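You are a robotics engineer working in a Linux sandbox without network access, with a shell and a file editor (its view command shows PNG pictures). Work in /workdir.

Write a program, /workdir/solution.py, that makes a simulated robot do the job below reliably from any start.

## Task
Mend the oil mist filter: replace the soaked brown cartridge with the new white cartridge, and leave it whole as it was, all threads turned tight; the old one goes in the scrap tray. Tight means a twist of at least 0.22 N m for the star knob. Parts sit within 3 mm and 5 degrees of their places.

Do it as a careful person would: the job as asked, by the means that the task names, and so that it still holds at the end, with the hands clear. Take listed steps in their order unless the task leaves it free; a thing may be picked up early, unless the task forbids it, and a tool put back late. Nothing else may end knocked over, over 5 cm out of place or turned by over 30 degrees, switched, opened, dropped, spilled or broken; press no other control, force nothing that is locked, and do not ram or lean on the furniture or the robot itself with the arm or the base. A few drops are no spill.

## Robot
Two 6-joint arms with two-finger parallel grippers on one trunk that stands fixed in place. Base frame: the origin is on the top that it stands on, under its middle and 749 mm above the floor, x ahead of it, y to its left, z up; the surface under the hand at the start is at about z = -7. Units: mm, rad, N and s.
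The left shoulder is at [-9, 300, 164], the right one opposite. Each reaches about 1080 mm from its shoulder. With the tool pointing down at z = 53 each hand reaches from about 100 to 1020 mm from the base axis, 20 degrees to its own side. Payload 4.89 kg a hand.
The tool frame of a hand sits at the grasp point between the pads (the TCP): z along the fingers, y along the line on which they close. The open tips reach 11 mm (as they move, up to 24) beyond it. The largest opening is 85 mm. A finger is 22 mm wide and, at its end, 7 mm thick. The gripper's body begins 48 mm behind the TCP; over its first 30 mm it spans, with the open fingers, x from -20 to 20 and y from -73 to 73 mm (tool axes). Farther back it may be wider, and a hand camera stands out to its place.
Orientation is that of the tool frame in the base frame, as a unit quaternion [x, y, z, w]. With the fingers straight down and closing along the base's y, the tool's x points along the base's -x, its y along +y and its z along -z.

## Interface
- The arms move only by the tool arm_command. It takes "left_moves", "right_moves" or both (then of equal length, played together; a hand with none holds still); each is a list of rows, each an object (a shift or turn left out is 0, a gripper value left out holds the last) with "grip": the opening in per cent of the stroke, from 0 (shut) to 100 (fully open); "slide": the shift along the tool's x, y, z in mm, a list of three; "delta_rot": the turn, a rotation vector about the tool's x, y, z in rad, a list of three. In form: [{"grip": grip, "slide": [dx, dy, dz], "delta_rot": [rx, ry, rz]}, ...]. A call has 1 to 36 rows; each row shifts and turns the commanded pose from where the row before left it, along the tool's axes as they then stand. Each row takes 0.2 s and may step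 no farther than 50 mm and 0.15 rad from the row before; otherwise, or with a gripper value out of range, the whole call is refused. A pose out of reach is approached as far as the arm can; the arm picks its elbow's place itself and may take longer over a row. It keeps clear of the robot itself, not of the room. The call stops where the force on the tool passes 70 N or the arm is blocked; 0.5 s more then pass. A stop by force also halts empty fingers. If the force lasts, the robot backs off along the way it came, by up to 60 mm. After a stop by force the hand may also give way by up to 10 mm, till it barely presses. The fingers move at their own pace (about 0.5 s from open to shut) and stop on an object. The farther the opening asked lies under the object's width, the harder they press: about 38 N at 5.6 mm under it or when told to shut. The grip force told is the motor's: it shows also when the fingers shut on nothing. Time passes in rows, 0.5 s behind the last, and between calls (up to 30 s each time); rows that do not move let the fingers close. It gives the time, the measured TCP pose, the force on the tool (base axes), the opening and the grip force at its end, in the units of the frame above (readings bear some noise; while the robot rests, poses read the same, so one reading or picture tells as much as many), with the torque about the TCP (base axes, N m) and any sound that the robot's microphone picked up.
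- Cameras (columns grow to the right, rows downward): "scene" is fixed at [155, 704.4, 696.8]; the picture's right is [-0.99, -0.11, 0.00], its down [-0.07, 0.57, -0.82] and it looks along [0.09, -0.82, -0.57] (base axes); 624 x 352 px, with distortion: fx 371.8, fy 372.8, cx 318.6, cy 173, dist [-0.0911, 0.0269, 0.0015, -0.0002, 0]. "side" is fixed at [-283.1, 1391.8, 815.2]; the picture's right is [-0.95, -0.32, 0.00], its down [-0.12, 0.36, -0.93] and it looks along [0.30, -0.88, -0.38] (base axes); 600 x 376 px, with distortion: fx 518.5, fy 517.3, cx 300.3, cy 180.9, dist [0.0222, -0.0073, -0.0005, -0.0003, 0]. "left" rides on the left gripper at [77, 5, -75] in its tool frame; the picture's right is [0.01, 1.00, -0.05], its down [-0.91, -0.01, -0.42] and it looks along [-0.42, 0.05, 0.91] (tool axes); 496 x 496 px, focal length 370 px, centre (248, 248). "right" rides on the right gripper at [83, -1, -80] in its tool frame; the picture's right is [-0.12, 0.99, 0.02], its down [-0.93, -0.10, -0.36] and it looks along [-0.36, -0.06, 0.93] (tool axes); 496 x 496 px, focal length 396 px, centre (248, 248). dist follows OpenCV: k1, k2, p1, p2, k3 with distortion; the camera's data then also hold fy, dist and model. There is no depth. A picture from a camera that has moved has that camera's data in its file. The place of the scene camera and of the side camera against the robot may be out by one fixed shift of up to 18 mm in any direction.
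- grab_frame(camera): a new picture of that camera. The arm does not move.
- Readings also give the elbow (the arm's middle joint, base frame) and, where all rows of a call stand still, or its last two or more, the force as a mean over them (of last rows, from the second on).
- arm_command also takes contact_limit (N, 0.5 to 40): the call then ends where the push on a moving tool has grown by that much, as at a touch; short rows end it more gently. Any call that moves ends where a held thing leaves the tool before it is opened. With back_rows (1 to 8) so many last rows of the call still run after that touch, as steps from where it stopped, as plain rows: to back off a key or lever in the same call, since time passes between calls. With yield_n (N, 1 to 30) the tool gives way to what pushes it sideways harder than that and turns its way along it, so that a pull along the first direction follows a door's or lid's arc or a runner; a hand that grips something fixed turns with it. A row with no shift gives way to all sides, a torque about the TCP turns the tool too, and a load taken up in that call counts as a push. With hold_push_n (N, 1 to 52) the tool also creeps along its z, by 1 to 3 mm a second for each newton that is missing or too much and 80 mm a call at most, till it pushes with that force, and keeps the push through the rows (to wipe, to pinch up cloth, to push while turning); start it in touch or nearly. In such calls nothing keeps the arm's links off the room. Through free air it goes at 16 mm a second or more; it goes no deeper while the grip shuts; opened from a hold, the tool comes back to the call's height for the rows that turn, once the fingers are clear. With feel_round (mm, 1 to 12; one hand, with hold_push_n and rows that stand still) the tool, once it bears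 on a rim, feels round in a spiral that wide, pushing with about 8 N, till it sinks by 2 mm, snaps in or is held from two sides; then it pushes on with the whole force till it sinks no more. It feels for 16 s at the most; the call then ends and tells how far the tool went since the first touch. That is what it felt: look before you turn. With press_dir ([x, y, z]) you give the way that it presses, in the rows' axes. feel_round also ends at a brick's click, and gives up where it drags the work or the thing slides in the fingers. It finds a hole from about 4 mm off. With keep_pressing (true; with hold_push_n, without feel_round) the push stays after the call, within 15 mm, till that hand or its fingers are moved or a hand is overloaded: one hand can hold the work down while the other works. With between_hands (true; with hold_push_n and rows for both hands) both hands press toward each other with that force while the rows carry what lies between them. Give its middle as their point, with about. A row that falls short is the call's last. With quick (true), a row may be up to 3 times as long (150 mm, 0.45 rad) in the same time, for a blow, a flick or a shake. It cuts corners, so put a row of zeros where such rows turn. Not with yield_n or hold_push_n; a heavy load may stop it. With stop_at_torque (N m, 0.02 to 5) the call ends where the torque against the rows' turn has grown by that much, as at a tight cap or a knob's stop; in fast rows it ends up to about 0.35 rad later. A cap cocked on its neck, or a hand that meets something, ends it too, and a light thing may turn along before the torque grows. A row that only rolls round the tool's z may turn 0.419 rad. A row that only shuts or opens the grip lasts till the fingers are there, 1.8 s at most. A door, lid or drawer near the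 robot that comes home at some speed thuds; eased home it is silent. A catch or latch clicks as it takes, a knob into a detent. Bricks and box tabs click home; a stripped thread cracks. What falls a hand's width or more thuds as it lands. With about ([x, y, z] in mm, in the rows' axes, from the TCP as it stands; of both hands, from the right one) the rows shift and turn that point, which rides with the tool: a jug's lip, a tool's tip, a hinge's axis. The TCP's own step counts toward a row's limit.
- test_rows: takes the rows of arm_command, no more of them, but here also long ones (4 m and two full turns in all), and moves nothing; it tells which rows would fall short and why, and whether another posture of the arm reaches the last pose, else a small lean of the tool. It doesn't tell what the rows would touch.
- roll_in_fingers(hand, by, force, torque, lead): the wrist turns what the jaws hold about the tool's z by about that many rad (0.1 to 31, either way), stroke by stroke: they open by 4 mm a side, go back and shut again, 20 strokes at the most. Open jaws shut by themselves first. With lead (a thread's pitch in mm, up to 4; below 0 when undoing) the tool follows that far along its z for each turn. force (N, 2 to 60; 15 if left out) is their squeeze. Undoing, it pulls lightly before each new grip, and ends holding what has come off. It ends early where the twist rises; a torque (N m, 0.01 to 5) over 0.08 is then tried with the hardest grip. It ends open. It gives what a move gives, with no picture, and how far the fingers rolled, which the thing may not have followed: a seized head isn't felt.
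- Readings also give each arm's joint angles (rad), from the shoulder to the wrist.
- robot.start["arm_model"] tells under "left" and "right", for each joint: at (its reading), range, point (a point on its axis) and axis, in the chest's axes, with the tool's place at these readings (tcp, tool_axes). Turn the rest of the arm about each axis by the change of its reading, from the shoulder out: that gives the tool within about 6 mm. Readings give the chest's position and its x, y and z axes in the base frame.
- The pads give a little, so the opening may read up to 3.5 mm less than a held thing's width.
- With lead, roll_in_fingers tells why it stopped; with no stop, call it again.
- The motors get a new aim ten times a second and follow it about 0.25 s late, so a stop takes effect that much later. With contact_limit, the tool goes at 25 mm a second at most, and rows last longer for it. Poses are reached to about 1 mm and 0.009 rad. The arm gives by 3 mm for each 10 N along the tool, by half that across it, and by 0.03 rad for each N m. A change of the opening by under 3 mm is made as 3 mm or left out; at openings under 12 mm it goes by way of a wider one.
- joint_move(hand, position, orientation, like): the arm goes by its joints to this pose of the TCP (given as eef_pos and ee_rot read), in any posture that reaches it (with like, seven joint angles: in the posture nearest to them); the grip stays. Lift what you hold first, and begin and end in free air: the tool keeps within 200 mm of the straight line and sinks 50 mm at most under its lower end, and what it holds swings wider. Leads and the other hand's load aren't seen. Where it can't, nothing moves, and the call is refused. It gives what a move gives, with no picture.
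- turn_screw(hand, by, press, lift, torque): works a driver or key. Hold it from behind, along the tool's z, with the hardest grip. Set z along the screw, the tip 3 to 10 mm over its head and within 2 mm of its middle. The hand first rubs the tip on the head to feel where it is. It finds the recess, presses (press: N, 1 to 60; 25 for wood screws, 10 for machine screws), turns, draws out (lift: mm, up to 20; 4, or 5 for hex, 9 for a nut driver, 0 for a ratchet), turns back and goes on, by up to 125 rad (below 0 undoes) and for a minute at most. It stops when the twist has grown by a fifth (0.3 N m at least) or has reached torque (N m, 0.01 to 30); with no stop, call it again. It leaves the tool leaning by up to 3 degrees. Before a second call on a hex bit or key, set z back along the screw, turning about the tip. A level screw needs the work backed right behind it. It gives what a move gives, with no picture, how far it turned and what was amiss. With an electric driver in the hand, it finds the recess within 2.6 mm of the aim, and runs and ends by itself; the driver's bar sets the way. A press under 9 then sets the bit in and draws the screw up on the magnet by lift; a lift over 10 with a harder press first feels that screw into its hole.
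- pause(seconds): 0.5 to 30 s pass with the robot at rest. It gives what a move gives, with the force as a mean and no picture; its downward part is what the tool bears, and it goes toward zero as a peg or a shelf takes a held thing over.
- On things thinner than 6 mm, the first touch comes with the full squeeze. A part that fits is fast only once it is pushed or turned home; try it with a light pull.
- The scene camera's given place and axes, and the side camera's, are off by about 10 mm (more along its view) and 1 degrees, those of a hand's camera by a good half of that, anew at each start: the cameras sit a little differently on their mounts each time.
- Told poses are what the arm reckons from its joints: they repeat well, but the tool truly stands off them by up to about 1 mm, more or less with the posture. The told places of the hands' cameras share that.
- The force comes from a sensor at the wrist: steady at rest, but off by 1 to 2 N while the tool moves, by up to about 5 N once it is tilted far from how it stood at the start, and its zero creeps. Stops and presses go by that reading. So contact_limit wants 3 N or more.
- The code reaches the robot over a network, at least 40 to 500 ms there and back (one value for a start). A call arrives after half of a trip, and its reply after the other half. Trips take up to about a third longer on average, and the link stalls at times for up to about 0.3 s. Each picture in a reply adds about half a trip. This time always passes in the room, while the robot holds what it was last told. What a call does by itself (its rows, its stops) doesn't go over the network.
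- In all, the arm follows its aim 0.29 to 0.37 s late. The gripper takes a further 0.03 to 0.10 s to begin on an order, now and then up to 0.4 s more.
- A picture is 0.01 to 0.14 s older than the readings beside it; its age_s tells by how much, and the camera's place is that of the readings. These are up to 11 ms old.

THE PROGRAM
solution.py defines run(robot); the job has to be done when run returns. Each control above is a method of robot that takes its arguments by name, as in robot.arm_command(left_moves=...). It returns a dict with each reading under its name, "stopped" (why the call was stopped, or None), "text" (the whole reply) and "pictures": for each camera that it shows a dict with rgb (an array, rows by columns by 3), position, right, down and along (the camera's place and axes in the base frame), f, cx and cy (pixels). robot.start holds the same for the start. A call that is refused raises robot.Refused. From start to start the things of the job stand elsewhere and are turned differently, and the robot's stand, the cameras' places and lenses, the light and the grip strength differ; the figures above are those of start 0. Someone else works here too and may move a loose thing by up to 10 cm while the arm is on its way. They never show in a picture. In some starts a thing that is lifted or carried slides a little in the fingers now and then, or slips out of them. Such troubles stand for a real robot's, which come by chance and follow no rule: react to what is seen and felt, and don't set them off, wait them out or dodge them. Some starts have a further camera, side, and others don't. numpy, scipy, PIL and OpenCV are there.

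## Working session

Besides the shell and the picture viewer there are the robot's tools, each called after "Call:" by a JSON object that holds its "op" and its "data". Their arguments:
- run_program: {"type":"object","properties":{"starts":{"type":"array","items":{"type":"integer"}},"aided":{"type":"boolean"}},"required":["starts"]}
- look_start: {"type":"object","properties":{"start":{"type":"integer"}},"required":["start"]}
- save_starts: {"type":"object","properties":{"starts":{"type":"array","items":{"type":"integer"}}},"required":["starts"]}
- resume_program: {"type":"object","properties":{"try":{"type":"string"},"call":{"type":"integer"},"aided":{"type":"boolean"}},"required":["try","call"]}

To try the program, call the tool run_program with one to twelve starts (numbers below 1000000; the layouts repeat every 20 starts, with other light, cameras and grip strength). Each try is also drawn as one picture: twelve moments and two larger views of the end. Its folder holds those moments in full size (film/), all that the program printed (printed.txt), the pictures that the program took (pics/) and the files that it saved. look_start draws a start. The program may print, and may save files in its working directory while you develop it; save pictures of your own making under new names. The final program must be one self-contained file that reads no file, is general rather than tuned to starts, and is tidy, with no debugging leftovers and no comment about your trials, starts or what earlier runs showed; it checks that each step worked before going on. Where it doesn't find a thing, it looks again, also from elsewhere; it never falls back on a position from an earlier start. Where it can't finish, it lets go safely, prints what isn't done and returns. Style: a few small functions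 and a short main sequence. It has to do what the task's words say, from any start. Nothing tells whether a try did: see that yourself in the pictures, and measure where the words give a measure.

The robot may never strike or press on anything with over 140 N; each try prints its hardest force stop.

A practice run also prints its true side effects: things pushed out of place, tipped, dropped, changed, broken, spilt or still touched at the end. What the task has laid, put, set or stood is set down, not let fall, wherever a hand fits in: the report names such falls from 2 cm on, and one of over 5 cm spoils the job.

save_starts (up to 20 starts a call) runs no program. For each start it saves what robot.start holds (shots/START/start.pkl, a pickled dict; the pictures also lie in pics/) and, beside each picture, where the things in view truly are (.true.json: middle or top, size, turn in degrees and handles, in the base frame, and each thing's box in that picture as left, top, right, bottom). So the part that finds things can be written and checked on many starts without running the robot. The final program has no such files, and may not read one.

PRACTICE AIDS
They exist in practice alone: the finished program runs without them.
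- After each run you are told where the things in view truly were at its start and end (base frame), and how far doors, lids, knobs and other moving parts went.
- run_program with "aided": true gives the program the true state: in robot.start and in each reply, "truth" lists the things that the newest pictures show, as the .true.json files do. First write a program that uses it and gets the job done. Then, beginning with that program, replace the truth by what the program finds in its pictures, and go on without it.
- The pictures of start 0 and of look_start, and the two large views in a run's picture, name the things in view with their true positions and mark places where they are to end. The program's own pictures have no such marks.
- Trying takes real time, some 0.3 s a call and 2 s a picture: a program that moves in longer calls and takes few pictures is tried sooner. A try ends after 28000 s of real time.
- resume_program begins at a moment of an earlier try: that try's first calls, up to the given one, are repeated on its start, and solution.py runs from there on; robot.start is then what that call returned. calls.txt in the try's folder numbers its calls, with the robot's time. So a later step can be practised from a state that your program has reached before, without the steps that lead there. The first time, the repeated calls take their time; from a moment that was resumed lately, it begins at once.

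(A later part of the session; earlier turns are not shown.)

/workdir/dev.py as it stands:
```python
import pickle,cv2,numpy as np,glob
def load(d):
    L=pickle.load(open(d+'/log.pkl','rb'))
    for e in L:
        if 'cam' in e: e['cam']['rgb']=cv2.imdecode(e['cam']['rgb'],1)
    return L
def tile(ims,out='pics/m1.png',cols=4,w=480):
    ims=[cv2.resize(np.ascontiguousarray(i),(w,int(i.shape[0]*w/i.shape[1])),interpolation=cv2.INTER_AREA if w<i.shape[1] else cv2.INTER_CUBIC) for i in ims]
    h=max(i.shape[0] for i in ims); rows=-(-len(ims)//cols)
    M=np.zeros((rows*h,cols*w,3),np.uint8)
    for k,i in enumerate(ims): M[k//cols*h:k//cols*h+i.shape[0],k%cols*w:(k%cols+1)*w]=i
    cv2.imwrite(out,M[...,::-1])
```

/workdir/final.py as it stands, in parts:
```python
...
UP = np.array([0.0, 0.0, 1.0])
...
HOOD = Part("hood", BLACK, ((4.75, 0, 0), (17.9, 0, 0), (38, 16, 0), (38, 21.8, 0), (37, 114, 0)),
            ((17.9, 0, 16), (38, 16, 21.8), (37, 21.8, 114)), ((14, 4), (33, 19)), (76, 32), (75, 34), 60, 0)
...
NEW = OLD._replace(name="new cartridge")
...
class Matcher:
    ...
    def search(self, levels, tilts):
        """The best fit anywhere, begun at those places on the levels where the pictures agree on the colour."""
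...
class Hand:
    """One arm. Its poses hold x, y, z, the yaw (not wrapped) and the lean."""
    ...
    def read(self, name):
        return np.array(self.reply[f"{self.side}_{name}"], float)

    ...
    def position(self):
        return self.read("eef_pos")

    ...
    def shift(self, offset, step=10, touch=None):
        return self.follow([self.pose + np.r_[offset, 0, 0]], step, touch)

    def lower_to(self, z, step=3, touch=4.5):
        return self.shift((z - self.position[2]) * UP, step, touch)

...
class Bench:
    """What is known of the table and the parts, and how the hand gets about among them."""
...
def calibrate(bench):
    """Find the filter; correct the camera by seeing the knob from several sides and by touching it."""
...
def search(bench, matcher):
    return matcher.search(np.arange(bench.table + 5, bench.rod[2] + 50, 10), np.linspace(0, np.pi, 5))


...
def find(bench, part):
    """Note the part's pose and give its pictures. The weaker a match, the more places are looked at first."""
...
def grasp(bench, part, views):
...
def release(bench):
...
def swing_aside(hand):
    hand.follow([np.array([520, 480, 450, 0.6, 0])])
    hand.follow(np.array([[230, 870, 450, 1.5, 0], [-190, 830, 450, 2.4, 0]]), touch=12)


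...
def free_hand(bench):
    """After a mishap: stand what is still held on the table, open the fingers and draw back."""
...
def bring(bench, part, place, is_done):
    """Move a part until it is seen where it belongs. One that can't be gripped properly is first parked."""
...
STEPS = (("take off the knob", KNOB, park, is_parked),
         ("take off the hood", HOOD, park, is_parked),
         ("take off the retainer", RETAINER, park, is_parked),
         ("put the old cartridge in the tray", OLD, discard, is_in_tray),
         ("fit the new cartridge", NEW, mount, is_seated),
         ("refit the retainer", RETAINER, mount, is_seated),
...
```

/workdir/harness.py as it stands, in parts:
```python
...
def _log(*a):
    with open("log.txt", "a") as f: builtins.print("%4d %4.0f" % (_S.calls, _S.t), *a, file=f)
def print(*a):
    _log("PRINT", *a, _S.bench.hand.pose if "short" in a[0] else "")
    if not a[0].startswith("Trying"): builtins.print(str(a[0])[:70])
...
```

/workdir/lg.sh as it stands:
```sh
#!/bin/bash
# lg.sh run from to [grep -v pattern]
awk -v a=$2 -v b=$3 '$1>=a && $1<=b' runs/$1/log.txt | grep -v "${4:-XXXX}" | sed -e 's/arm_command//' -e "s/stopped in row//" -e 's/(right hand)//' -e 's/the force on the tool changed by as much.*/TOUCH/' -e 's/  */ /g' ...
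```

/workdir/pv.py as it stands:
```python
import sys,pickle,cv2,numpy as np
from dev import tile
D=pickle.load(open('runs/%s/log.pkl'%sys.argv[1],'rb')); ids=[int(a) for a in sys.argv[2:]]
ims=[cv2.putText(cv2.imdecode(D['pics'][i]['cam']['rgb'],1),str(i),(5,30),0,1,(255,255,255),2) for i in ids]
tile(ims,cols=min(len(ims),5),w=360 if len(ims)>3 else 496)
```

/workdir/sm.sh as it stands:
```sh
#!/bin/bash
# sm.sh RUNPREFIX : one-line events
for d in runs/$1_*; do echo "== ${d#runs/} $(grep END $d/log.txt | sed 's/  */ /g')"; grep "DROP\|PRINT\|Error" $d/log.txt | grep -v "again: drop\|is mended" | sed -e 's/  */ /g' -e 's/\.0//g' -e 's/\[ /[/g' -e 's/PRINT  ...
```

Call:
{"op": "run_program", "data": {"starts": [2,8,9,10,11,18,23,14,15,16], "aided": true}}

```text
start 2: the program ran to its end; ended at 1978 s after 1077 calls; force stops 0; side effects: mist cartridge old on the floor; mist cartridge old was dropped, not set down; picture: runs/022_start2/film.png
truly, at the start (base frame, mm): white cartridge middle [302.0, -229.0, 28.0], turned -166.0 degrees; brass retainer middle [295.0, -79.0, 136.0], turned -60.0 degrees; filter hood middle [295.0, -79.0, 112.0], turned -60.0 degrees; star knob middle [295.0, -79.0, 189.0], turned 128.0 degrees; soaked brown cartridge middle [295.0, -79.0, 88.0], turned -60.0 degrees; mist scrap top [110.0, 208.0, -6.0], turned -75.0 degrees; leaflet middle [448.0, 95.0, 115.0], turned -61.0 degrees
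truly, at the end (base frame, mm): white cartridge middle [294.0, -79.0, 88.0], turned 150.0 degrees; brass retainer middle [295.0, -79.0, 136.0], turned -134.0 degrees; filter hood middle [295.0, -79.0, 112.0], turned -115.0 degrees; star knob middle [295.0, -79.0, 187.0], turned -179.0 degrees; soaked brown cartridge middle [-87.0, -267.0, -724.0], turned 8.0 degrees; mist scrap top [104.0, 206.0, -6.0], turned -75.0 degrees; leaflet middle [448.0, 95.0, 115.0], turned -61.0 degrees
Stopped: the old cartridge is nowhere to be seen. Not done: see that t

start 8: the program ran to its end; ended at 1092 s after 569 calls; force stops 0; side effects: none; picture: runs/022_start8/film.png
truly, at the start (base frame, mm): white cartridge middle [244.0, -203.0, 27.0], turned -141.0 degrees; brass retainer middle [264.0, -74.0, 132.0], turned -98.0 degrees; filter hood middle [264.0, -74.0, 109.0], turned -98.0 degrees; star knob middle [264.0, -74.0, 181.0], turned -98.0 degrees; soaked brown cartridge middle [264.0, -74.0, 86.0], turned -98.0 degrees; mist scrap top [345.0, 118.0, -5.0], turned -78.0 degrees; leaflet middle [532.0, -114.0, 129.0], turned -98.0 degrees
truly, at the end (base frame, mm): white cartridge middle [264.0, -74.0, 86.0], turned 172.0 degrees; filter hood middle [264.0, -74.0, 109.0], turned 176.0 degrees; soaked brown cartridge middle [346.0, 120.0, 32.0], turned -131.0 degrees; scrap tray middle [345.0, 118.0, 7.0], turned -78.0 degrees; leaflet middle [532.0, -114.0, 129.0], turned -98.0 degrees
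The filter is mended and the old cartridge is in the tray.

start 9: the program ran to its end; ended at 1467 s after 810 calls; force stops 0; side effects: none; picture: runs/022_start9/film.png
truly, at the start (base frame, mm): white cartridge middle [165.0, -78.0, 35.0], turned -111.0 degrees; brass retainer middle [316.0, -147.0, 143.0], turned -103.0 degrees; filter hood middle [316.0, -147.0, 119.0], turned -103.0 degrees; star knob middle [316.0, -147.0, 196.0], turned -77.0 degrees; soaked brown cartridge middle [316.0, -147.0, 95.0], turned -103.0 degrees; mist scrap top [404.0, 68.0, 1.0], turned 23.0 degrees; leaflet middle [584.0, -189.0, 139.0], turned -102.0 degrees; scrap tray middle [404.0, 68.0, 12.0], turned 23.0 degrees
truly, at the end (base frame, mm): 
The filter is mended and the old cartridge is in the tray.

start 10: the program ran to its end; ended at 1184 s after 678 calls; force stops 0; side effects: none; picture: runs/022_start10/film.png
truly, at the start (base frame, mm): white cartridge middle [328.0, 23.0, 28.0], turned -112.0 degrees; brass retainer middle [300.0, -113.0, 128.0], turned -90.0 degrees; filter hood middle [300.0, -113.0, 106.0], turned -90.0 degrees; star knob middle [300.0, -113.0, 175.0], turned 131.0 degrees; soaked brown cartridge middle [300.0, -113.0, 84.0], turned -90.0 degrees; mist scrap top [275.0, 242.0, -3.0], turned -96.0 degrees; leaflet middle [483.0, -14.0, 116.0], turned -92.0 degrees
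truly, at the end (base frame, mm): white cartridge middle [300.0, -113.0, 84.0], turned 169.0 degrees; brass retainer middle [300.0, -113.0, 128.0], turned -11.0 degrees; filter hood middle [300.0, -113.0, 106.0], turned -132.0 degrees; star knob middle [300.0, -113.0, 174.0], turned 6.0 degrees; soaked brown cartridge middle [278.0, 249.0, 32.0], turned -75.0 degrees; mist scrap top [275.0, 242.0, -3.0], turned -96.0 degrees; scrap tray middle [275.0, 242.0, 8.0], turned -96.0 degrees; leaflet middle [483.0, -14.0, 116.0], turned -92.0 degrees
The filter is mended and the old cartridge is in the tray.

start 11: the program ran to its end; ended at 1112 s after 632 calls; force stops 0; side effects: mist cartridge old was dropped, not set down; picture: runs/022_start11/film.png
truly, at the start (base frame, mm): white cartridge middle [330.0, 32.0, 28.0], turned -55.0 degrees; brass retainer middle [194.0, -139.0, 122.0], turned -93.0 degrees; filter hood middle [194.0, -139.0, 102.0], turned -93.0 degrees; star knob middle [194.0, -139.0, 166.0], turned -93.0 degrees; soaked brown cartridge middle [194.0, -139.0, 81.0], turned -93.0 degrees; mist scrap top [175.0, 218.0, -1.0], turned -93.0 degrees; leaflet middle [423.0, -266.0, 129.0], turned -97.0 degrees
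truly, at the end (base frame, mm): white cartridge middle [194.0, -139.0, 81.0], turned 25.0 degrees; filter hood middle [194.0, -138.0, 102.0], turned -94.0 degrees; star knob middle [194.0, -139.0, 166.0], turned -136.0 degrees; soaked brown cartridge middle [175.0, 221.0, 32.0], turned 115.0 degrees; mist scrap top [175.0, 218.0, -1.0], turned -93.0 degrees; scrap tray middle [175.0, 218.0, 10.0], turned -93.0 degrees
The filter is mended and the old cartridge is in the tray.

start 18: the program ran to its end; ended at 1860 s after 989 calls; force stops 0; side effects: none; picture: runs/022_start18/film.png
truly, at the start (base frame, mm): white cartridge middle [331.0, 86.0, 31.0], turned -157.0 degrees; brass retainer middle [311.0, -44.0, 137.0], turned -92.0 degrees; filter hood middle [311.0, -44.0, 114.0], turned -92.0 degrees; star knob middle [311.0, -44.0, 187.0], turned -92.0 degrees; soaked brown cartridge middle [311.0, -44.0, 91.0], turned -92.0 degrees; mist scrap top [287.0, 197.0, -2.0], turned 172.0 degrees; leaflet middle [571.0, 1.0, 135.0], turned -90.0 degrees
truly, at the end (base frame, mm): white cartridge middle [311.0, -44.0, 91.0], turned -149.0 degrees; brass retainer middle [311.0, -44.0, 137.0], turned -44.0 degrees; filter hood middle [136.0, 75.0, 55.0], turned 74.0 degrees; star knob middle [311.0, -199.0, 7.0], turned -22.0 degrees; soaked brown cartridge middle [286.0, 197.0, 35.0], turned -124.0 degrees; mist scrap top [287.0, 197.0, -2.0], turned 172.0 degrees
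Stopped: the hood does not get to its place. Not done: refit the hood;

start 23: the program ran to its end; ended at 1289 s after 716 calls; force stops 0; side effects: none; picture: runs/022_start23/film.png
truly, at the start (base frame, mm): white cartridge middle [273.0, 50.0, 33.0], turned -49.0 degrees; brass retainer middle [256.0, -78.0, 138.0], turned -82.0 degrees; filter hood middle [256.0, -78.0, 115.0], turned -82.0 degrees; star knob middle [256.0, -78.0, 188.0], turned -129.0 degrees; soaked brown cartridge middle [256.0, -78.0, 92.0], turned -82.0 degrees; mist scrap top [150.0, 187.0, 1.0], turned 92.0 degrees; leaflet middle [473.0, -71.0, 124.0], turned -74.0 degrees
truly, at the end (base frame, mm): white cartridge middle [273.0, 50.0, 33.0], turned -49.0 degrees; brass retainer middle [386.0, -613.0, 6.0], turned 107.0 degrees; filter hood middle [136.0, 41.0, 56.0], turned 62.0 degrees; star knob middle [264.0, -238.0, 9.0], turned 156.0 degrees; soaked brown cartridge middle [256.0, -78.0, 92.0], turned -82.0 degrees; mist scrap top [150.0, 187.0, 1.0], turned 92.0 degrees
Stopped: the retainer does not get to its place. Not done: take off th

start 14: the program ran to its end; ended at 1218 s after 798 calls; force stops 0; side effects: mist hood on the floor; picture: runs/022_start14/film.png
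truly, at the start (base frame, mm): white cartridge middle [283.0, -8.0, 26.0], turned -147.0 degrees; brass retainer middle [240.0, -116.0, 122.0], turned -100.0 degrees; filter hood middle [240.0, -116.0, 101.0], turned -100.0 degrees; star knob middle [240.0, -116.0, 169.0], turned 140.0 degrees; soaked brown cartridge middle [240.0, -116.0, 80.0], turned -100.0 degrees; mist scrap top [321.0, 129.0, -3.0], turned 119.0 degrees; leaflet middle [491.0, -238.0, 122.0], turned -104.0 degrees; scrap tray middle [321.0, 129.0, 8.0], turned 119.0 degrees
truly, at the end (base frame, mm): white cartridge middle [240.0, -117.0, 80.0], turned -86.0 degrees; brass retainer middle [240.0, -117.0, 122.0], turned -87.0 degrees; filter hood middle [-1111.0, 478.0, -714.0], turned -99.0 degrees; star knob middle [287.0, -268.0, 4.0], turned -77.0 degrees; soaked brown cartridge middle [324.0, 132.0, 30.0], turned -102.0 degrees; mist scrap top [321.0, 129.0, -3.0], turned 119.0 degrees; scrap tray middle [321.0, 129.0, 8.0], turned 119.0 degrees; leaflet middle [491.0, -238.0, 122.0], turned -104.0 degrees
Stopped: the hood is nowhere to be seen. Not done: refit the hood; scr

start 15: the program ran to its end; ended at 1880 s after 1025 calls; force stops 0; side effects: mist cartridge old was dropped, not set down; picture: runs/022_start15/film.png
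truly, at the start (base frame, mm): white cartridge middle [121.0, 56.0, 30.0], turned -34.0 degrees; brass retainer middle [291.0, -96.0, 125.0], turned -84.0 degrees; filter hood middle [291.0, -96.0, 104.0], turned -84.0 degrees; star knob middle [291.0, -96.0, 173.0], turned 48.0 degrees; soaked brown cartridge middle [291.0, -96.0, 83.0], turned -84.0 degrees; mist scrap top [238.0, 244.0, 0.0], turned -81.0 degrees; leaflet middle [490.0, -156.0, 122.0], turned -77.0 degrees
truly, at the end (base frame, mm): white cartridge middle [291.0, -96.0, 83.0], turned 155.0 degrees; brass retainer middle [291.0, -96.0, 125.0], turned -63.0 degrees; filter hood middle [398.0, 75.0, 32.0], turned -99.0 degrees; star knob middle [146.0, -99.0, 8.0], turned -96.0 degrees; soaked brown cartridge middle [240.0, 243.0, 34.0], turned 164.0 degrees; mist scrap top [238.0, 244.0, 0.0], turned -81.0 degrees
Stopped: the hood does not get to its place. Not done: refit the hood;

start 16: the program ran to its end; ended at 1118 s after 592 calls; force stops 0; side effects: none; picture: runs/022_start16/film.png
truly, at the start (base frame, mm): white cartridge middle [254.0, 8.0, 34.0], turned -25.0 degrees; brass retainer middle [348.0, -110.0, 141.0], turned -99.0 degrees; filter hood middle [348.0, -110.0, 117.0], turned -99.0 degrees; star knob middle [348.0, -110.0, 191.0], turned 71.0 degrees; soaked brown cartridge middle [348.0, -110.0, 94.0], turned -99.0 degrees; mist scrap top [318.0, 138.0, 1.0], turned -177.0 degrees
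truly, at the end (base frame, mm): white cartridge middle [348.0, -110.0, 94.0], turned -30.0 degrees; brass retainer middle [348.0, -110.0, 141.0], turned -73.0 degrees; filter hood middle [348.0, -111.0, 117.0], turned -170.0 degrees; star knob middle [348.0, -110.0, 191.0], turned 21.0 degrees; soaked brown cartridge middle [320.0, 141.0, 38.0], turned -92.0 degrees; mist scrap top [318.0, 138.0, 1.0], turned -177.0 degrees; scrap tray middle [318.0, 138.0, 12.0], turned -177.0 degrees; leaflet middle [597.0, -60.0, 124.0], turned -87.0 degrees
The filter is mended and the old cartridge is in the tray.
```

```bash
cd /workdir; ./sm.sh 022 90
```

```text
== 022_start10  678 1184 END cpu 75 pics 126
 254 467 new cartridge again: it is no longer where it was 
 294 531 DROP new cartridge from [300. -113. 266.] rests [300, -113, 84] tilt 0
 369 657 DROP retainer from [300. -113. 189.] rests [300, -113, 128] tilt 0
 451 789 DROP hood from [300. -114. 232.] rests [285, -111, 128] tilt 22
 566 988 DROP star knob from [300. -113. 203.] rests [300, -113, 181] tilt 0
== 022_start11  632 1112 END cpu 58 pics 121
 117 247 DROP star knob from [196. 10. 19.] rests [194, 7, 7] tilt 0
 228 423 DROP retainer from [270. -24. 68.] rests [271, -23, 4] tilt 0
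 303 546 DROP old cartridge from [176. 221. 106.] rests [149, 242, 32] tilt 0
 353 628 DROP old cartridge from [176. 221. 57.] rests [176, 221, 32] tilt 0
== 022_start14  798 1218 END cpu 281 pics 141
 189 366 DROP retainer from [371. -30. 50.] rests [369, -26, 1] tilt 0
 384 687 DROP hood from [204. -27. 268.] rests [-68, 177, 29] tilt 90
 501 907 hood again: the fingers missed it 
 608 998 hood again: the hand finds no way to reach the hood or its place 
 794 1209 Stopped: the hood is nowhere to be seen. Not done: refit the hood; screw the kno
== 022_start15 1025 1880 END cpu 407 pics 230
 225 422 DROP old cartridge from [238. 243. 197.] rests [205, 252, 34] tilt 0
 260 478 DROP old cartridge from [238. 244. 111.] rests [234, 253, 34] tilt 0
 338 600 DROP new cartridge from [291. -96. 263.] rests [291, -96, 83] tilt 0
 404 719 retainer again: it slipped from the fingers 
 464 810 hood again: it is no longer where it was 
 495 858 hood again: it slipped from the fingers 
 622 1100 hood again: it slipped from the fingers 
 692 1265 hood again: the fingers met something on the way down 
 773 1462 hood again: the fingers met something on the way down 
 839 1542 hood again: the fingers met something on the way down 
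 884 1630 hood again: the fingers met something on the way down 
 910 1668 hood again: the fingers met something on the way down 
 966 1790 hood again: the fingers met something on the way down 
1009 1862 hood again: the fingers met something on the way down 
1021 1876 Stopped: the hood does not get to its place. Not done: refit the hood; screw the
== 022_start16  592 1118 END cpu 49 pics 107
 114 253 DROP star knob from [220. -93. 240.] rests [242, -93, 10] tilt 0
 369 697 DROP retainer from [349. -110. 250.] rests [475, -178, 7] tilt 0
 445 825 DROP hood from [347. -110. 302.] rests [348, -110, 123] tilt 1
== 022_start18  989 1860 END cpu 372 pics 215
 190 383 DROP retainer from [200. -186. 75.] rests [203, -185, 4] tilt 0
 224 436 DROP retainer from [202. -185. 71.] rests [204, -168, 4] tilt 0
 426 772 DROP hood from [222. -45. 296.] rests [198, 105, 34] tilt 90
 470 869 hood again: the fingers met something on the way down 
 507 944 hood again: the fingers met something on the way down 
 552 1046 hood again: the fingers met something on the way down 
 597 1143 hood again: the fingers met something on the way down 
 639 1222 hood again: the fingers met something on the way down 
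 687 1325 hood again: the fingers met something on the way down 
 731 1421 hood again: the fingers met something on the way down 
 769 1499 hood again: the fingers met something on the way down 
 848 1612 hood again: the fingers met something on the way down 
 923 1728 hood again: the fingers met something on the way down 
 985 1856 Stopped: the hood does not get to its place. Not done: refit the hood; screw the
== 022_start2 1077 1978 END cpu 252 pics 202
 181 382 DROP retainer from [415. -195. 65.] rests [415, -196, 0] tilt 0
 204 414 retainer again: it is no longer where it was 
 242 482 DROP retainer from [406. -286. 37.] rests [406, -285, 0] tilt 0
 325 626 DROP old cartridge from [190. 85. 280.] rests [-87, -267, -724] tilt 90
 460 887 DROP old cartridge from [351. -369. 210.] rests [-87, -267, -724] tilt 90
 762 1460 DROP hood from [294. -79. 248.] rests [293, -80, 118] tilt 2
1073 1970 Stopped: the old cartridge is nowhere to be seen. Not done: see that the old car
== 022_start23  716 1289 END cpu 207 pics 161
 112 232 DROP star knob from [276. -230. 54.] rests [211, -220, 9] tilt 180
 267 505 DROP retainer from [301. -191. 250.] rests [386, -613, 6] tilt 0
 295 545 retainer again: the fingers missed it 
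 340 619 retainer again: the fingers missed it 
 387 713 retainer again: the fingers missed it 
 436 808 retainer again: the fingers missed it 
 477 881 retainer again: the fingers missed it 
 500 922 retainer again: the fingers met something on the way down 
 548 1012 retainer again: the fingers missed it 
 592 1097 retainer again: the fingers missed it 
 616 1138 retainer again: the fingers met something on the way down 
 655 1203 retainer again: the fingers met something on the way down 
 698 1270 retainer again: the fingers met something on the way down 
 710 1284 Stopped: the retainer does not get to its place. Not done: take off the retainer
== 022_start8  569 1092 END cpu 45 pics 107
 226 456 DROP old cartridge from [347. 118. 95.] rests [349, 117, 32] tilt 0
 305 583 DROP new cartridge from [263. -75. 248.] rests [264, -74, 86] tilt 0
 340 645 DROP new cartridge from [264. -75. 234.] rests [264, -74, 86] tilt 0
== 022_start9  810 1466 END cpu 101 pics 154
 104 235 DROP star knob from [315. -266. 249.] rests [316, -249, 10] tilt 0
 138 288 DROP star knob from [316. -318. 76.] rests [316, -302, 10] tilt 0
 161 319 star knob again: it is no longer where it was 
 232 444 DROP hood from [285. -87. 310.] rests [316, -148, 151] tilt 9
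 360 686 DROP old cartridge from [407. 69. 89.] rests [408, 63, 39] tilt 0
 431 807 DROP new cartridge from [289. -134. 287.] rests [144, 2, 26] tilt 90
 552 1000 new cartridge again: the arm fell short of its aim [164.8 -118.9 61.1 2. 0.6]
```

```bash
cd /workdir && f(){ ./lg.sh $1 $2 $3 "test\|thread\|TOUCH" | sed 's/seat \[[^]]*\] //' | cut -c1-130; echo; }; f 022_start18 426 560; f 022_start23 267 345; f 022_start15 495 700;  f 022_start2 325 460 | tail -14
```

```text
 426 772 DROP hood from [222. -45. 296.] rests [198.0, 105.0, 34.0] tilt 90
 426 772 PRINT Trying the hood again: drop 
 445 796 near hood [89, 90] 0.05 [218.1 -37.4 136.4] tilt 3.8 err [22. -145.8 42.7] tilt 90
 445 796 search hood [89, 90] 0.31 [168.8 141.6 10.7] tilt 135.7 err [-6.5 1.5 19.5] tilt 90
 453 812 search hood [91, 92, 93] 0.39 [149.7 138.1 35.7] tilt 90.3 err [0.5 -1.5 2. ] tilt 90
 459 830 near hood [94, 95] 0.45 [150.7 138.6 31.2] tilt 91.2 err [2.2 0. -1.6] tilt 90
 459 830 search hood [94, 95] 0.30 [205. 87.7 29. ] tilt 91.7 err [-26.4 -66.9 -3.2] tilt 90
 459 830 search hood [91, 92, 93] 0.28 [15.1 12.1 0.1] tilt 158.7 err [-165.9 -106.4 21.8] tilt 90
 465 854 near hood [96, 97] 0.24 [14. 11.2 1.9] tilt 166.5 err [-173. -102.5 26.1] tilt 90
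 465 854 search hood [96, 97] 0.27 [18.1 -13.9 -4.7] tilt 171.8 err [-171.5 -117.3 20.5] tilt 90
 465 854 FOUND hood [150.7 138.6 31.2] tilt 91.2 err [2.2 0. -1.6] tilt 90
 466 854 choose hood [181. 118. 31.4] yaw 2.55 lean -1.10 room [28. -6. 88. 40. 71.]
 470 869 [181.4, 118.0, 38.5] w 85.3 F [-2.9, -0.3, 0.3] Tz 0.26 [' 16 : TOUCH
 470 869 PRINT Trying the hood again: the fingers met something on the way down 
 488 895 near hood [101, 102] 0.51 [150.1 138.8 32.8] tilt 90.8 err [1.7 0.3 -0.4] tilt 90
 488 895 search hood [101, 102] 0.30 [209. 113.1 29.5] tilt 96.2 err [45.4 56.7 1.9] tilt 90
 496 913 search hood [103, 104, 105] 0.26 [16. 13.6 -2.8] tilt 159.6 err [-167.9 -106.8 19.3] tilt 90
 502 930 near hood [106, 107] 0.23 [15.8 15. -3.8] tilt 165.0 err [-171.4 -101.2 20. ] tilt 90
 502 930 search hood [106, 107] 0.27 [17.3 -10.5 9.2] tilt 168.1 err [-169.2 -111.2 33.7] tilt 90
 502 930 FOUND hood [150.1 138.8 32.8] tilt 90.8 err [1.7 0.3 -0.4] tilt 90
 503 930 choose hood [180.5 118.3 32.8] yaw 2.55 lean -1.10 room [29. -6. 90. 41. 71.]
 507 944 [179.6, 118.9, 38.3] w 85.3 F [-3.3, -0.5, 0.2] Tz 0.23 [' 16 : TOUCH
 507 944 PRINT Trying the hood again: the fingers met something on the way down 
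 525 969 near hood [111, 112] 0.45 [150.9 138.1 30.1] tilt 91.8 err [2.4 -0.5 -2.1] tilt 90
 525 969 search hood [111, 112] 0.29 [203.3 115.5 30.5] tilt 89.6 err [33.2 63.4 -3.9] tilt 90
 533 986 search hood [113, 114, 115] 0.29 [12.8 10.3 -0.7] tilt 157.4 err [-163.4 -102.1 20.5] tilt 90
 539 1002 near hood [116, 117] 0.24 [3.6 18.7 15.7] tilt 162.7 err [-177.6 -92.1 38.9] tilt 90
 539 1002 search hood [116, 117] 0.24 [0.4 24.1 -6.8] tilt 168.7 err [-187.8 -87.2 17.9] tilt 90
 539 1002 search hood [113, 114, 115] 0.25 [480. -123. 29.1] tilt 124.7 err [328.3 -244.5 29.2] tilt 90
 546 1028 near hood [118, 119] 0.21 [478.5 -128.3 25. ] tilt 124.0 err [327.8 -248.1 24.4] tilt 90
 546 1028 search hood [118, 119] 0.21 [473.5 -131.9 33.4] tilt 127.0 err [320.9 -252. 35.3] tilt 90
 546 1028 FOUND hood [150.9 138.1 30.1] tilt 91.8 err [2.4 -0.5 -2.1] tilt 90
 547 1028 choose hood [181.3 117.5 30.7] yaw 2.55 lean -1.10 room [27. -6. 88. 40. 71.]
 552 1046 [182.4, 117.9, 37.8] w 85.3 F [-3.4, -0.5, 1.4] Tz 0.2 [' 16 : TOUCH
 552 1046 PRINT Trying the hood again: the fingers met something on the way down 

 267 505 DROP retainer from [301. -191. 250.] rests [386.0, -613.0, 6.0] tilt 0
 267 505 PRINT Trying the retainer again: drop 
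 286 527 near retainer [58, 59] 0.03 [294. -198.9 12.9] tilt 3.5 err [-92.6 414.1 -2.4] tilt 0
 286 527 search retainer [58, 59] 0.65 [417.2 -215. 42.2] tilt 61.8 err [23.2 395.7 31.8] tilt 0
 286 527 FOUND retainer [417.2 -215. 42.2] tilt 61.8 err [23.2 395.7 31.8] tilt 0
 287 527 choose retainer [402.5 -219.1 40.3] yaw 0.27 lean 0.10 room [2. 4. 69. 103. 191.]
 295 545 PRINT Trying the retainer again: the fingers missed it 
 314 569 near retainer [63, 64] 0.32 [431.1 -204.7 38.8] tilt 74.5 err [36.3 406.4 30.4] tilt 0
 314 569 search retainer [63, 64] 0.50 [407.4 -118.8 26.2] tilt 84.0 err [12.5 491.5 19.2] tilt 0
 322 583 search retainer [65, 66, 67] 0.44 [381.6 -37.7 20.5] tilt 78.1 err [-13.4 573.7 12.6] tilt 0
 329 598 near retainer [68, 69] 0.45 [381.7 -32.5 20.3] tilt 80.5 err [-13.2 578.1 12.8] tilt 0
 329 598 search retainer [68, 69] 0.49 [402.5 -105.3 29.3] tilt 83.4 err [7.6 505. 22.2] tilt 0
 329 598 FOUND retainer [407.4 -118.8 26.2] tilt 84.0 err [12.5 491.5 19.2] tilt 0
 330 598 choose retainer [388.4 -124.5 29.3] yaw 3.43 lean -0.60 room [-6. -8. 12. 41. 77.]
 335 614 [389.0, -124.5, 33.8] w 72.6 F [-0.9, -1.0, -0.3] Tz 0.09 [' 14 : TOUCH
 340 619 PRINT Trying the retainer again: the fingers missed it 

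 495 858 [293.2, 113.4, 200.4] w 0.0 F [-0.2, 1.2, 0.4] Tz -0.03 [' 6 : the held thing left the tool; the commanded pose is now th
 495 858 PRINT Trying the hood again: it slipped from the fingers 
 514 881 near hood [107, 108] 0.04 [300. 97.9 117.7] tilt 6.4 err [-154.9 -140. 31.5] tilt 90
 514 881 search hood [107, 108] 0.25 [473.8 207.5 22. ] tilt 116.4 err [-28.3 -8.6 14.3] tilt 90
 522 898 search hood [109, 110, 111] 0.36 [498.3 197.7 31.5] tilt 89.6 err [-0.2 -0.4 -0.9] tilt 90
 528 914 near hood [112, 113] 0.55 [497.5 197.8 32. ] tilt 91.5 err [-0.6 0.3 1.4] tilt 90
 528 914 search hood [112, 113] 0.55 [497.3 197.6 31.9] tilt 91.5 err [-0.7 0.1 1.3] tilt 90
 528 914 FOUND hood [497.5 197.8 32. ] tilt 91.5 err [-0.6 0.3 1.4] tilt 90
 529 914 choose hood [472.1 218.7 33.8] yaw 2.46 lean -0.40 room [25. 25. 84. 171. 19.]
 535 932 PICKED hood w 72.1 [30.1 -0. 15.1] [-0.1 -0.9 3.9]
 537 933 choose hood [328.9 110.7 79.5] yaw 1.16 lean -1.30 room [53. 42. 115. 99. 89.]
 540 945 [328.8, 111.6, 78.7] w 72.1 F [2.0, 3.2, 1.0] Tz -0.07 [' 29 : TOUCH
 559 967 near hood [117, 118] 0.13 [307.5 74.9 99.4] tilt 46.8 err [4. 10.8 30.1] tilt 90
 559 967 search hood [117, 118] 0.23 [130.6 138.7 43.1] tilt 94.8 err [-165.8 87.5 15.6] tilt 90
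 567 984 search hood [119, 120, 121] 0.43 [296.2 51.5 28. ] tilt 91.9 err [2.3 -0.7 -2.2] tilt 90
 573 1000 near hood [122, 123] 0.49 [295. 51.6 30.7] tilt 90.4 err [0.3 -0.2 -0.9] tilt 90
 573 1000 search hood [122, 123] 0.48 [295.2 51.1 31.8] tilt 90.2 err [0.1 -0.5 -0.1] tilt 90
 573 1000 search hood [119, 120, 121] 0.34 [17.4 12.4 -1.4] tilt 164.6 err [-287. -93.3 19.1] tilt 90
 579 1022 near hood [124, 125] 0.23 [16.9 10.6 3.3] tilt 165.4 err [-288.4 -95.3 24. ] tilt 90
 579 1022 search hood [124, 125] 0.23 [3.4 50.2 20.8] tilt 110.8 err [-302.4 -100.2 8.2] tilt 90
 579 1022 FOUND hood [295. 51.6 30.7] tilt 90.4 err [0.3 -0.2 -0.9] tilt 90
 580 1022 choose hood [308.8 80.8 31.9] yaw 1.13 lean 0.20 room [23. 23. 33. 112. 30.]
 586 1039 PICKED hood w 72.4 [31.7 0. -5.2] [-0.4 -0.5 0.8]
 588 1040 choose hood [306.3 83.2 77.6] yaw 1.17 lean -1.30 room [72. 33. 103. 83. 84.]
 591 1053 [306.4, 84.0, 75.0] w 72.4 F [1.6, 3.5, 1.4] Tz -0.02 [' 31 : TOUCH
 609 1075 near hood [129, 130] 0.68 [308.3 89. 105.1] tilt 1.6 err [-1.1 -1. -0.3] tilt 0
 609 1075 search hood [129, 130] 0.68 [308.3 89. 105.2] tilt 1.6 err [-1.2 -1. -0.3] tilt 0
 609 1075 FOUND hood [308.3 89. 105.1] tilt 1.6 err [-1.1 -1. -0.3] tilt 0
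 610 1075 choose hood [307.5 89. 74.6] yaw 0.88 lean 0.00 room [28. 29. 74. 127. 101.]
 612 1084 near hood [131] 0.75 [308.7 89.4 104. ] tilt 0.6 err [0.4 -1.1 -1.4] tilt 0
 612 1084 near hood [129, 130, 131] 0.69 [308.2 89.2 104.8] tilt 0.7 err [-0. -1.5 -0.6] tilt 0
 619 1096 PICKED hood w 72.4 [0. 0. -31.2] [0.4 0.3 0.8]
 621 1098 choose hood [290.8 -96.6 129.4] yaw 1.51 lean -0.00 room [13. 10. 56. 150. 200.]
 622 1100 [308.1, 88.4, 233.7] w 0.0 F [0.1, 0.1, 0.4] Tz -0.04 [' 7 : the held thing left the tool; the commanded pose is now the
 622 1100 PRINT Trying the hood again: it slipped from the fingers 
 641 1122 near hood [135, 136] 0.07 [307.1 98. 115.1] tilt 9.7 err [-92.7 14. 29.4] tilt 90
 641 1122 search hood [135, 136] 0.29 [452.6 76. 26.6] tilt 98.1 err [2. -10.8 2.3] tilt 90
 649 1138 search hood [137, 138, 139] 0.33 [16.1 0.3 -3.2] tilt 165.4 err [-368.1 -75.1 17.5] tilt 90
 655 1153 near hood [140, 141] 0.23 [17.7 -7.5 5.5] tilt 168.0 err [-369. -81.9 26.7] tilt 90
 655 1153 search hood [140, 141] 0.26 [0.3 24.9 1.3] tilt 149.4 err [-373.7 -64. 16.1] tilt 90
 655 1153 search hood [137, 138, 139] 0.26 [368.9 -29.1 25.7] tilt 98.9 err [24.6 -99.8 2.1] tilt 90
 661 1175 near hood [142, 143] 0.21 [366.7 -25.8 24.4] tilt 102.5 err [21.2 -92.6 4.2] tilt 90
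 661 1175 search hood [142, 143] 0.24 [371.2 41.2 36.6] tilt 100.5 err [-21.3 19.5 14.5] tilt 90
 661 1175 search hood [137, 138, 139] 0.24 [438.3 -294.2 20.5] tilt 128.9 err [82.4 -373.9 22.7] tilt 90
 667 1198 near hood [144, 145] 0.30 [437.5 -292.1 25.4] tilt 128.7 err [81.7 -371.7 27.4] tilt 90
 667 1198 search hood [144, 145] 0.30 [438.5 -289. 24.5] tilt 129.2 err [82.4 -369.4 26.9] tilt 90
 675 1215 search hood [146, 147, 148] 0.23 [232.2 265.5 48.9] tilt 93.0 err [-159.3 136.5 19.7] tilt 90
 681 1230 near hood [149, 150] 0.19 [231.2 265.6 45.7] tilt 92.4 err [-159.3 136.7 15.9] tilt 90
 681 1230 search hood [149, 150] 0.32 [125. 413.4 36.3] tilt 124.7 err [-273.3 293.6 35.3] tilt 90
 681 1230 search hood [146, 147, 148] 0.21 [438.1 -291.5 23.4] tilt 128.8 err [82. -372.9 25.6] tilt 90
 687 1251 near hood [151, 152] 0.34 [438.4 -289.8 24.9] tilt 129.0 err [82. -372.3 27.2] tilt 90
 687 1251 search hood [151, 152] 0.35 [438.3 -288.8 25.4] tilt 129.0 err [81.8 -371.7 27.6] tilt 90
 687 1251 FOUND hood [438.3 -288.8 25.4] tilt 129.0 err [81.8 -371.7 27.6] tilt 90
 688 1251 choose hood [462.4 -293.4 46.6] yaw -0.19 lean 0.70 room [-5. -9. 37. 120. 73.]
 692 1265 [462.5, -293.3, 118.5] w 85.2 F [-0.3, -0.9, 1.0] Tz 0.07 [' 11 : TOUCH
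 692 1265 PRINT Trying the hood again: the fingers met something on the way down 

 422 813 choose old cartridge [336.8 -365.2 47.4] yaw -0.01 lean -1.30 room [48. 48. 116. 73. 97.]
 425 824 [337.7, -365.8, 44.9] w 54.8 F [-0.5, 4.6, 1.3] Tz 0.72 [' 29 : TOUCH
 443 852 near old cartridge [90, 91] 0.17 [335. -373.5 67.8] tilt 12.5 err [429.8 -104.2 755.1] tilt 90
 443 852 search old cartridge [90, 91] 0.87 [351.3 -369. 65. ] tilt 0.2 err [438.2 -102.1 751.5] tilt 90
 443 852 FOUND old cartridge [351.3 -369. 65. ] tilt 0.2 err [438.2 -102.1 751.5] tilt 90
 444 852 choose old cartridge [351.3 -369. 55.4] yaw -0.30 lean -0.60 room [43. 53. 124. 185. 216.]
 446 859 near old cartridge [92] 1.03 [351.1 -369.3 64.8] tilt 1.2 err [438.8 -102.8 751.2] tilt 90
 446 859 near old cartridge [90, 91, 92] 0.91 [351.2 -369.2 65.1] tilt 0.2 err [438.3 -102.3 751.5] tilt 90
 453 872 PICKED old cartridge w 54.8 [4.6 -0. -7.1] [-0.7 2.5 1.1]
 455 874 choose old cartridge [110.2 209.2 62.9] yaw 0.68 lean -0.60 room [24. 24. 107. 57. 93.]
 456 877 [351.0, -369.3, 209.8] w 66.8 F [-0.8, 2.8, 0.2] Tz 0.23 ['heard: thud']
 460 887 DROP old cartridge from [351. -369. 210.] rests [-87.0, -267.0, -724.0] tilt 90
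 460 887 PRINT Trying the old cartridge again: drop 
```

```bash
cd /workdir && cat > slides.py <<'E'
import glob,re,sys
for f in sorted(glob.glob('runs/%s*/log.txt'%sys.argv[1])):
    held=None; goal=None; out=[]; t0=0
    for l in open(f):
        w=l.split()
        if len(w)<3 or not w[1].isdigit(): continue
        t=int(w[1])
        m=re.search(r'PICKED (.*?) w',l)
        if m: held=m[1]; goal=None; t0=t
        m=re.search(r'choose (.*?) \[\s*(\S+)\s+(\S+)\s+(\S+)\s*\]',l)
        if m and held==m[1] and goal is None: goal=float(m[4]); gx=float(m[2])
        m=re.search(r'ONROD (.*?) \[\s*(\S+)\s+(\S+)\s+(\S+)\s*\]',l)
        if m:
            d=float(m[4])-(8 if 'knob' in m[1] else 0); last=None
            if d>3.5: out.append('%s rod %.0f'%(m[1][-8:],d))
            held=None
        m=re.search(r'arm_command \[(\S+), (\S+), (\S+)\].*changed by',l)
        if m and held and goal is not None: last=float(m[3])-goal
        if 'PICKED' in l: last=None
        if 'DROP' in l: held=None
        if held and 'PRINT' in l and ('left the tool' in l or 'slipped' in l or 'lift freely' in l): out.append('%s OUT@%ds'%(held[-8:],t-t0)); held=None
        if 'FOUND' in l and held:
            if last is not None and last>3.5: out.append('%s %.0f'%(held[-8:],last))
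            held=None
    if out: print(f.split('/')[1],'; '.join(out))
E
python slides.py 0; grep -i -c "slip\|left the" runs/011_*/printed.txt | grep -v ":0"; grep -i -h -B1 "slip\|left the" runs/011_*/printed.txt | cut -c1-150 | head -20; python pv.py 022_start15 135 136 138 151 112; cp pics/m1.png pics/m2.png;  python pv.py 022_start23 58 59 63 64 65; python - <<'E'
import cv2,numpy as np
cv2.imwrite('/workdir/pics/m1.png',np.vstack([cv2.imread('/workdir/pics/m2.png'),cv2.imread('/workdir/pics/m1.png')]))
E
```

```text
016_start13 hood OUT@13s; retainer 4; artridge OUT@5s
017_start12 retainer OUT@3s
017_start3 retainer OUT@6s
017_start5 hood OUT@14s; artridge 13; hood OUT@7s
018_start4 retainer OUT@1s
018_start6 hood OUT@4s
022_start10 hood 6; hood 16
022_start15 hood 22; retainer OUT@2s; hood OUT@3s; hood OUT@4s
022_start2 artridge 6; artridge 26
```

View /workdir/pics/m1.png

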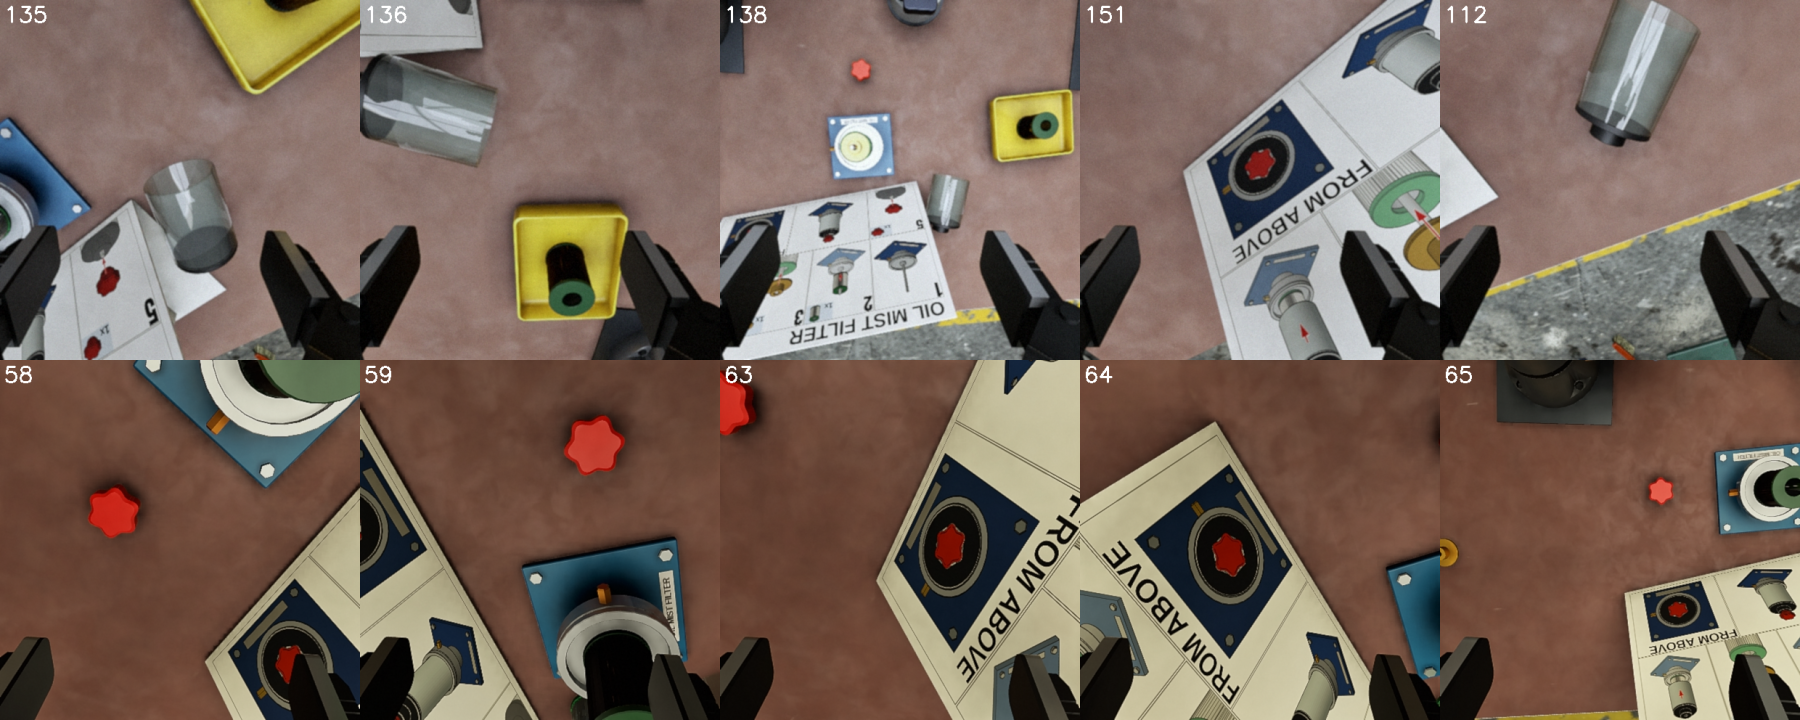

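```bash
cd /workdir && cat > exp4.py <<'E'

def _run(robot):
    bench = Bench(Hand(robot, "right")); hand = bench.hand; res = {"A": [], "B": []}
    try:
        swing_aside(Hand(robot, "left")); calibrate(bench); find(bench, NEW)
        bring(bench, *STEPS[0][1:]); bring(bench, *STEPS[1][1:])
        for k in range(16):
            kind = "BA"[k % 2]
            bench.dropped = None; bring(bench, *STEPS[1][1:]); views = find(bench, HOOD)
            part = HOOD if kind == "A" else HOOD._replace(hold=(75, 43), lean=-0.6, tips=80)
            bench.poses[part] = bench.poses.pop(HOOD)
            try:
                grasp(bench, part, views); p = hand.pose; w = hand.read("width")
                hand.shift(65 * UP)
                for _ in range(3):
                    hand.shift(np.array([0, 25., 10])); hand.shift(np.array([0, -25., -10]))
                hand.lower_to(p[2] - 10, step=2); res[kind].append("%.0f" % (hand.position[2] - p[2])); _log("WIDTH", kind, w, hand.read("width")); release(bench)
            except Mishap as m:
                res[kind].append("OUT" if "slipped" in str(m) else "x"); free_hand(bench)
            bench.poses[HOOD] = bench.poses.pop(part)
    except Mishap as m: print(str(m))
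    builtins.print(" | ".join(k + " " + " ".join(v) for k, v in res.items()))
E
cat final.py harness.py exp4.py > solution.py
```

```text
(no output)
```

Call:
{"op": "run_program", "data": {"starts": [15,5,13,10,6], "aided": true}}

```text
start 15: the program ran to its end; ended at 1271 s after 708 calls; force stops 0; side effects: none; picture: runs/023_start15/film.png
truly, at the start (base frame, mm): white cartridge middle [121.0, 56.0, 30.0], turned -34.0 degrees; brass retainer middle [291.0, -96.0, 125.0], turned -84.0 degrees; filter hood middle [291.0, -96.0, 104.0], turned -84.0 degrees; star knob middle [291.0, -96.0, 173.0], turned 48.0 degrees; soaked brown cartridge middle [291.0, -96.0, 83.0], turned -84.0 degrees; mist scrap top [238.0, 244.0, 0.0], turned -81.0 degrees; leaflet middle [490.0, -156.0, 122.0], turned -77.0 degrees
truly, at the end (base frame, mm): white cartridge middle [121.0, 56.0, 30.0], turned -34.0 degrees; brass retainer middle [291.0, -96.0, 125.0], turned -84.0 degrees; filter hood middle [320.0, -345.0, 51.0], turned -75.0 degrees; star knob middle [145.0, -109.0, 8.0], turned -95.0 degrees; soaked brown cartridge middle [291.0, -96.0, 83.0], turned -84.0 degrees; mist scrap top [238.0, 244.0, 0.0], turned -81.0 degrees; leaflet middle [490.0, -156.0, 122.0], turned -77.0 degrees
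A 0 -0 0 -0 0 OUT -0 0 | B -0 OUT 0 0 0 0 0 0

start 5: the program ran to its end; ended at 1242 s after 667 calls; force stops 0; side effects: none; picture: runs/023_start5/film.png
truly, at the start (base frame, mm): white cartridge middle [229.0, 57.0, 28.0], turned -31.0 degrees; brass retainer middle [270.0, -138.0, 125.0], turned -96.0 degrees; filter hood middle [270.0, -138.0, 104.0], turned -96.0 degrees; star knob middle [270.0, -138.0, 171.0], turned -105.0 degrees; soaked brown cartridge middle [270.0, -138.0, 82.0], turned -96.0 degrees; mist scrap top [277.0, 229.0, -1.0], turned -97.0 degrees; leaflet middle [515.0, -89.0, 120.0], turned -106.0 degrees
truly, at the end (base frame, mm): white cartridge middle [229.0, 57.0, 28.0], turned -31.0 degrees; brass retainer middle [270.0, -138.0, 125.0], turned -96.0 degrees; filter hood middle [373.0, 61.0, 50.0], turned -89.0 degrees; star knob middle [130.0, -75.0, 6.0], turned 112.0 degrees; soaked brown cartridge middle [270.0, -138.0, 82.0], turned -96.0 degrees; mist scrap top [277.0, 229.0, -1.0], turned -97.0 degrees; leaflet middle [515.0, -89.0, 120.0], turned -106.0 degrees; scrap tray middle [277.0, 229.0, 10.0], turned -97.0 degrees
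A -0 0 0 0 0 -0 -0 -0 | B x 0 0 0 -0 0 -0 0

start 13: the program ran to its end; ended at 2984 s after 1879 calls; force stops 0; side effects: none; picture: runs/023_start13/film.png
truly, at the start (base frame, mm): white cartridge middle [196.0, -19.0, 27.0], turned -133.0 degrees; brass retainer middle [293.0, -171.0, 122.0], turned -102.0 degrees; filter hood middle [293.0, -171.0, 101.0], turned -102.0 degrees; star knob middle [293.0, -171.0, 167.0], turned 104.0 degrees; soaked brown cartridge middle [293.0, -171.0, 80.0], turned -102.0 degrees; mist scrap top [339.0, 183.0, -3.0], turned -104.0 degrees; leaflet middle [473.0, -266.0, 127.0], turned -99.0 degrees; scrap tray middle [339.0, 183.0, 8.0], turned -104.0 degrees
truly, at the end (base frame, mm): white cartridge middle [201.0, -13.0, 27.0], turned -135.0 degrees; brass retainer middle [293.0, -171.0, 122.0], turned -102.0 degrees; filter hood middle [86.0, -38.0, 29.0], turned 179.0 degrees; star knob middle [319.0, -24.0, 5.0], turned -18.0 degrees; soaked brown cartridge middle [293.0, -171.0, 80.0], turned -102.0 degrees; mist scrap top [339.0, 183.0, -3.0], turned -104.0 degrees; leaflet middle [473.0, -266.0, 127.0], turned -99.0 degrees
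the hood does not get to its place
A 0 -0 -0 0 0 | B 0 -0 0 0 -0 OUT

start 10: the program ran to its end; ended at 1345 s after 767 calls; force stops 0; side effects: none; picture: runs/023_start10/film.png
truly, at the start (base frame, mm): white cartridge middle [328.0, 23.0, 28.0], turned -112.0 degrees; brass retainer middle [300.0, -113.0, 128.0], turned -90.0 degrees; filter hood middle [300.0, -113.0, 106.0], turned -90.0 degrees; star knob middle [300.0, -113.0, 175.0], turned 131.0 degrees; soaked brown cartridge middle [300.0, -113.0, 84.0], turned -90.0 degrees; mist scrap top [275.0, 242.0, -3.0], turned -96.0 degrees; leaflet middle [483.0, -14.0, 116.0], turned -92.0 degrees
truly, at the end (base frame, mm): white cartridge middle [328.0, 23.0, 28.0], turned -112.0 degrees; brass retainer middle [300.0, -113.0, 128.0], turned -90.0 degrees; filter hood middle [362.0, -370.0, 50.0], turned 174.0 degrees; star knob middle [150.0, -115.0, 5.0], turned -76.0 degrees; soaked brown cartridge middle [300.0, -113.0, 84.0], turned -90.0 degrees; mist scrap top [275.0, 242.0, -3.0], turned -96.0 degrees; leaflet middle [483.0, -14.0, 116.0], turned -92.0 degrees
A OUT OUT OUT 0 0 0 OUT -0 | B -0 0 0 -0 -0 0 -0 -0

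start 6: the program ran to its end; ended at 1166 s after 698 calls; force stops 0; side effects: none; picture: runs/023_start6/film.png
truly, at the start (base frame, mm): white cartridge middle [269.0, 29.0, 32.0], turned 30.0 degrees; brass retainer middle [274.0, -158.0, 132.0], turned -101.0 degrees; filter hood middle [274.0, -158.0, 110.0], turned -101.0 degrees; star knob middle [274.0, -158.0, 179.0], turned -101.0 degrees; soaked brown cartridge middle [274.0, -158.0, 88.0], turned -101.0 degrees; mist scrap top [322.0, 188.0, 1.0], turned -86.0 degrees; leaflet middle [533.0, -149.0, 122.0], turned -106.0 degrees
truly, at the end (base frame, mm): white cartridge middle [269.0, 29.0, 32.0], turned 30.0 degrees; brass retainer middle [274.0, -158.0, 132.0], turned -101.0 degrees; filter hood middle [100.0, 43.0, 54.0], turned -58.0 degrees; star knob middle [375.0, -23.0, 9.0], turned 115.0 degrees; soaked brown cartridge middle [274.0, -158.0, 88.0], turned -101.0 degrees; mist scrap top [322.0, 188.0, 1.0], turned -86.0 degrees; scrap tray middle [322.0, 188.0, 12.0], turned -86.0 degrees
A -0 -0 0 -0 OUT 0 -0 0 | B x 0 -0 21 -0 0 39 -0
```

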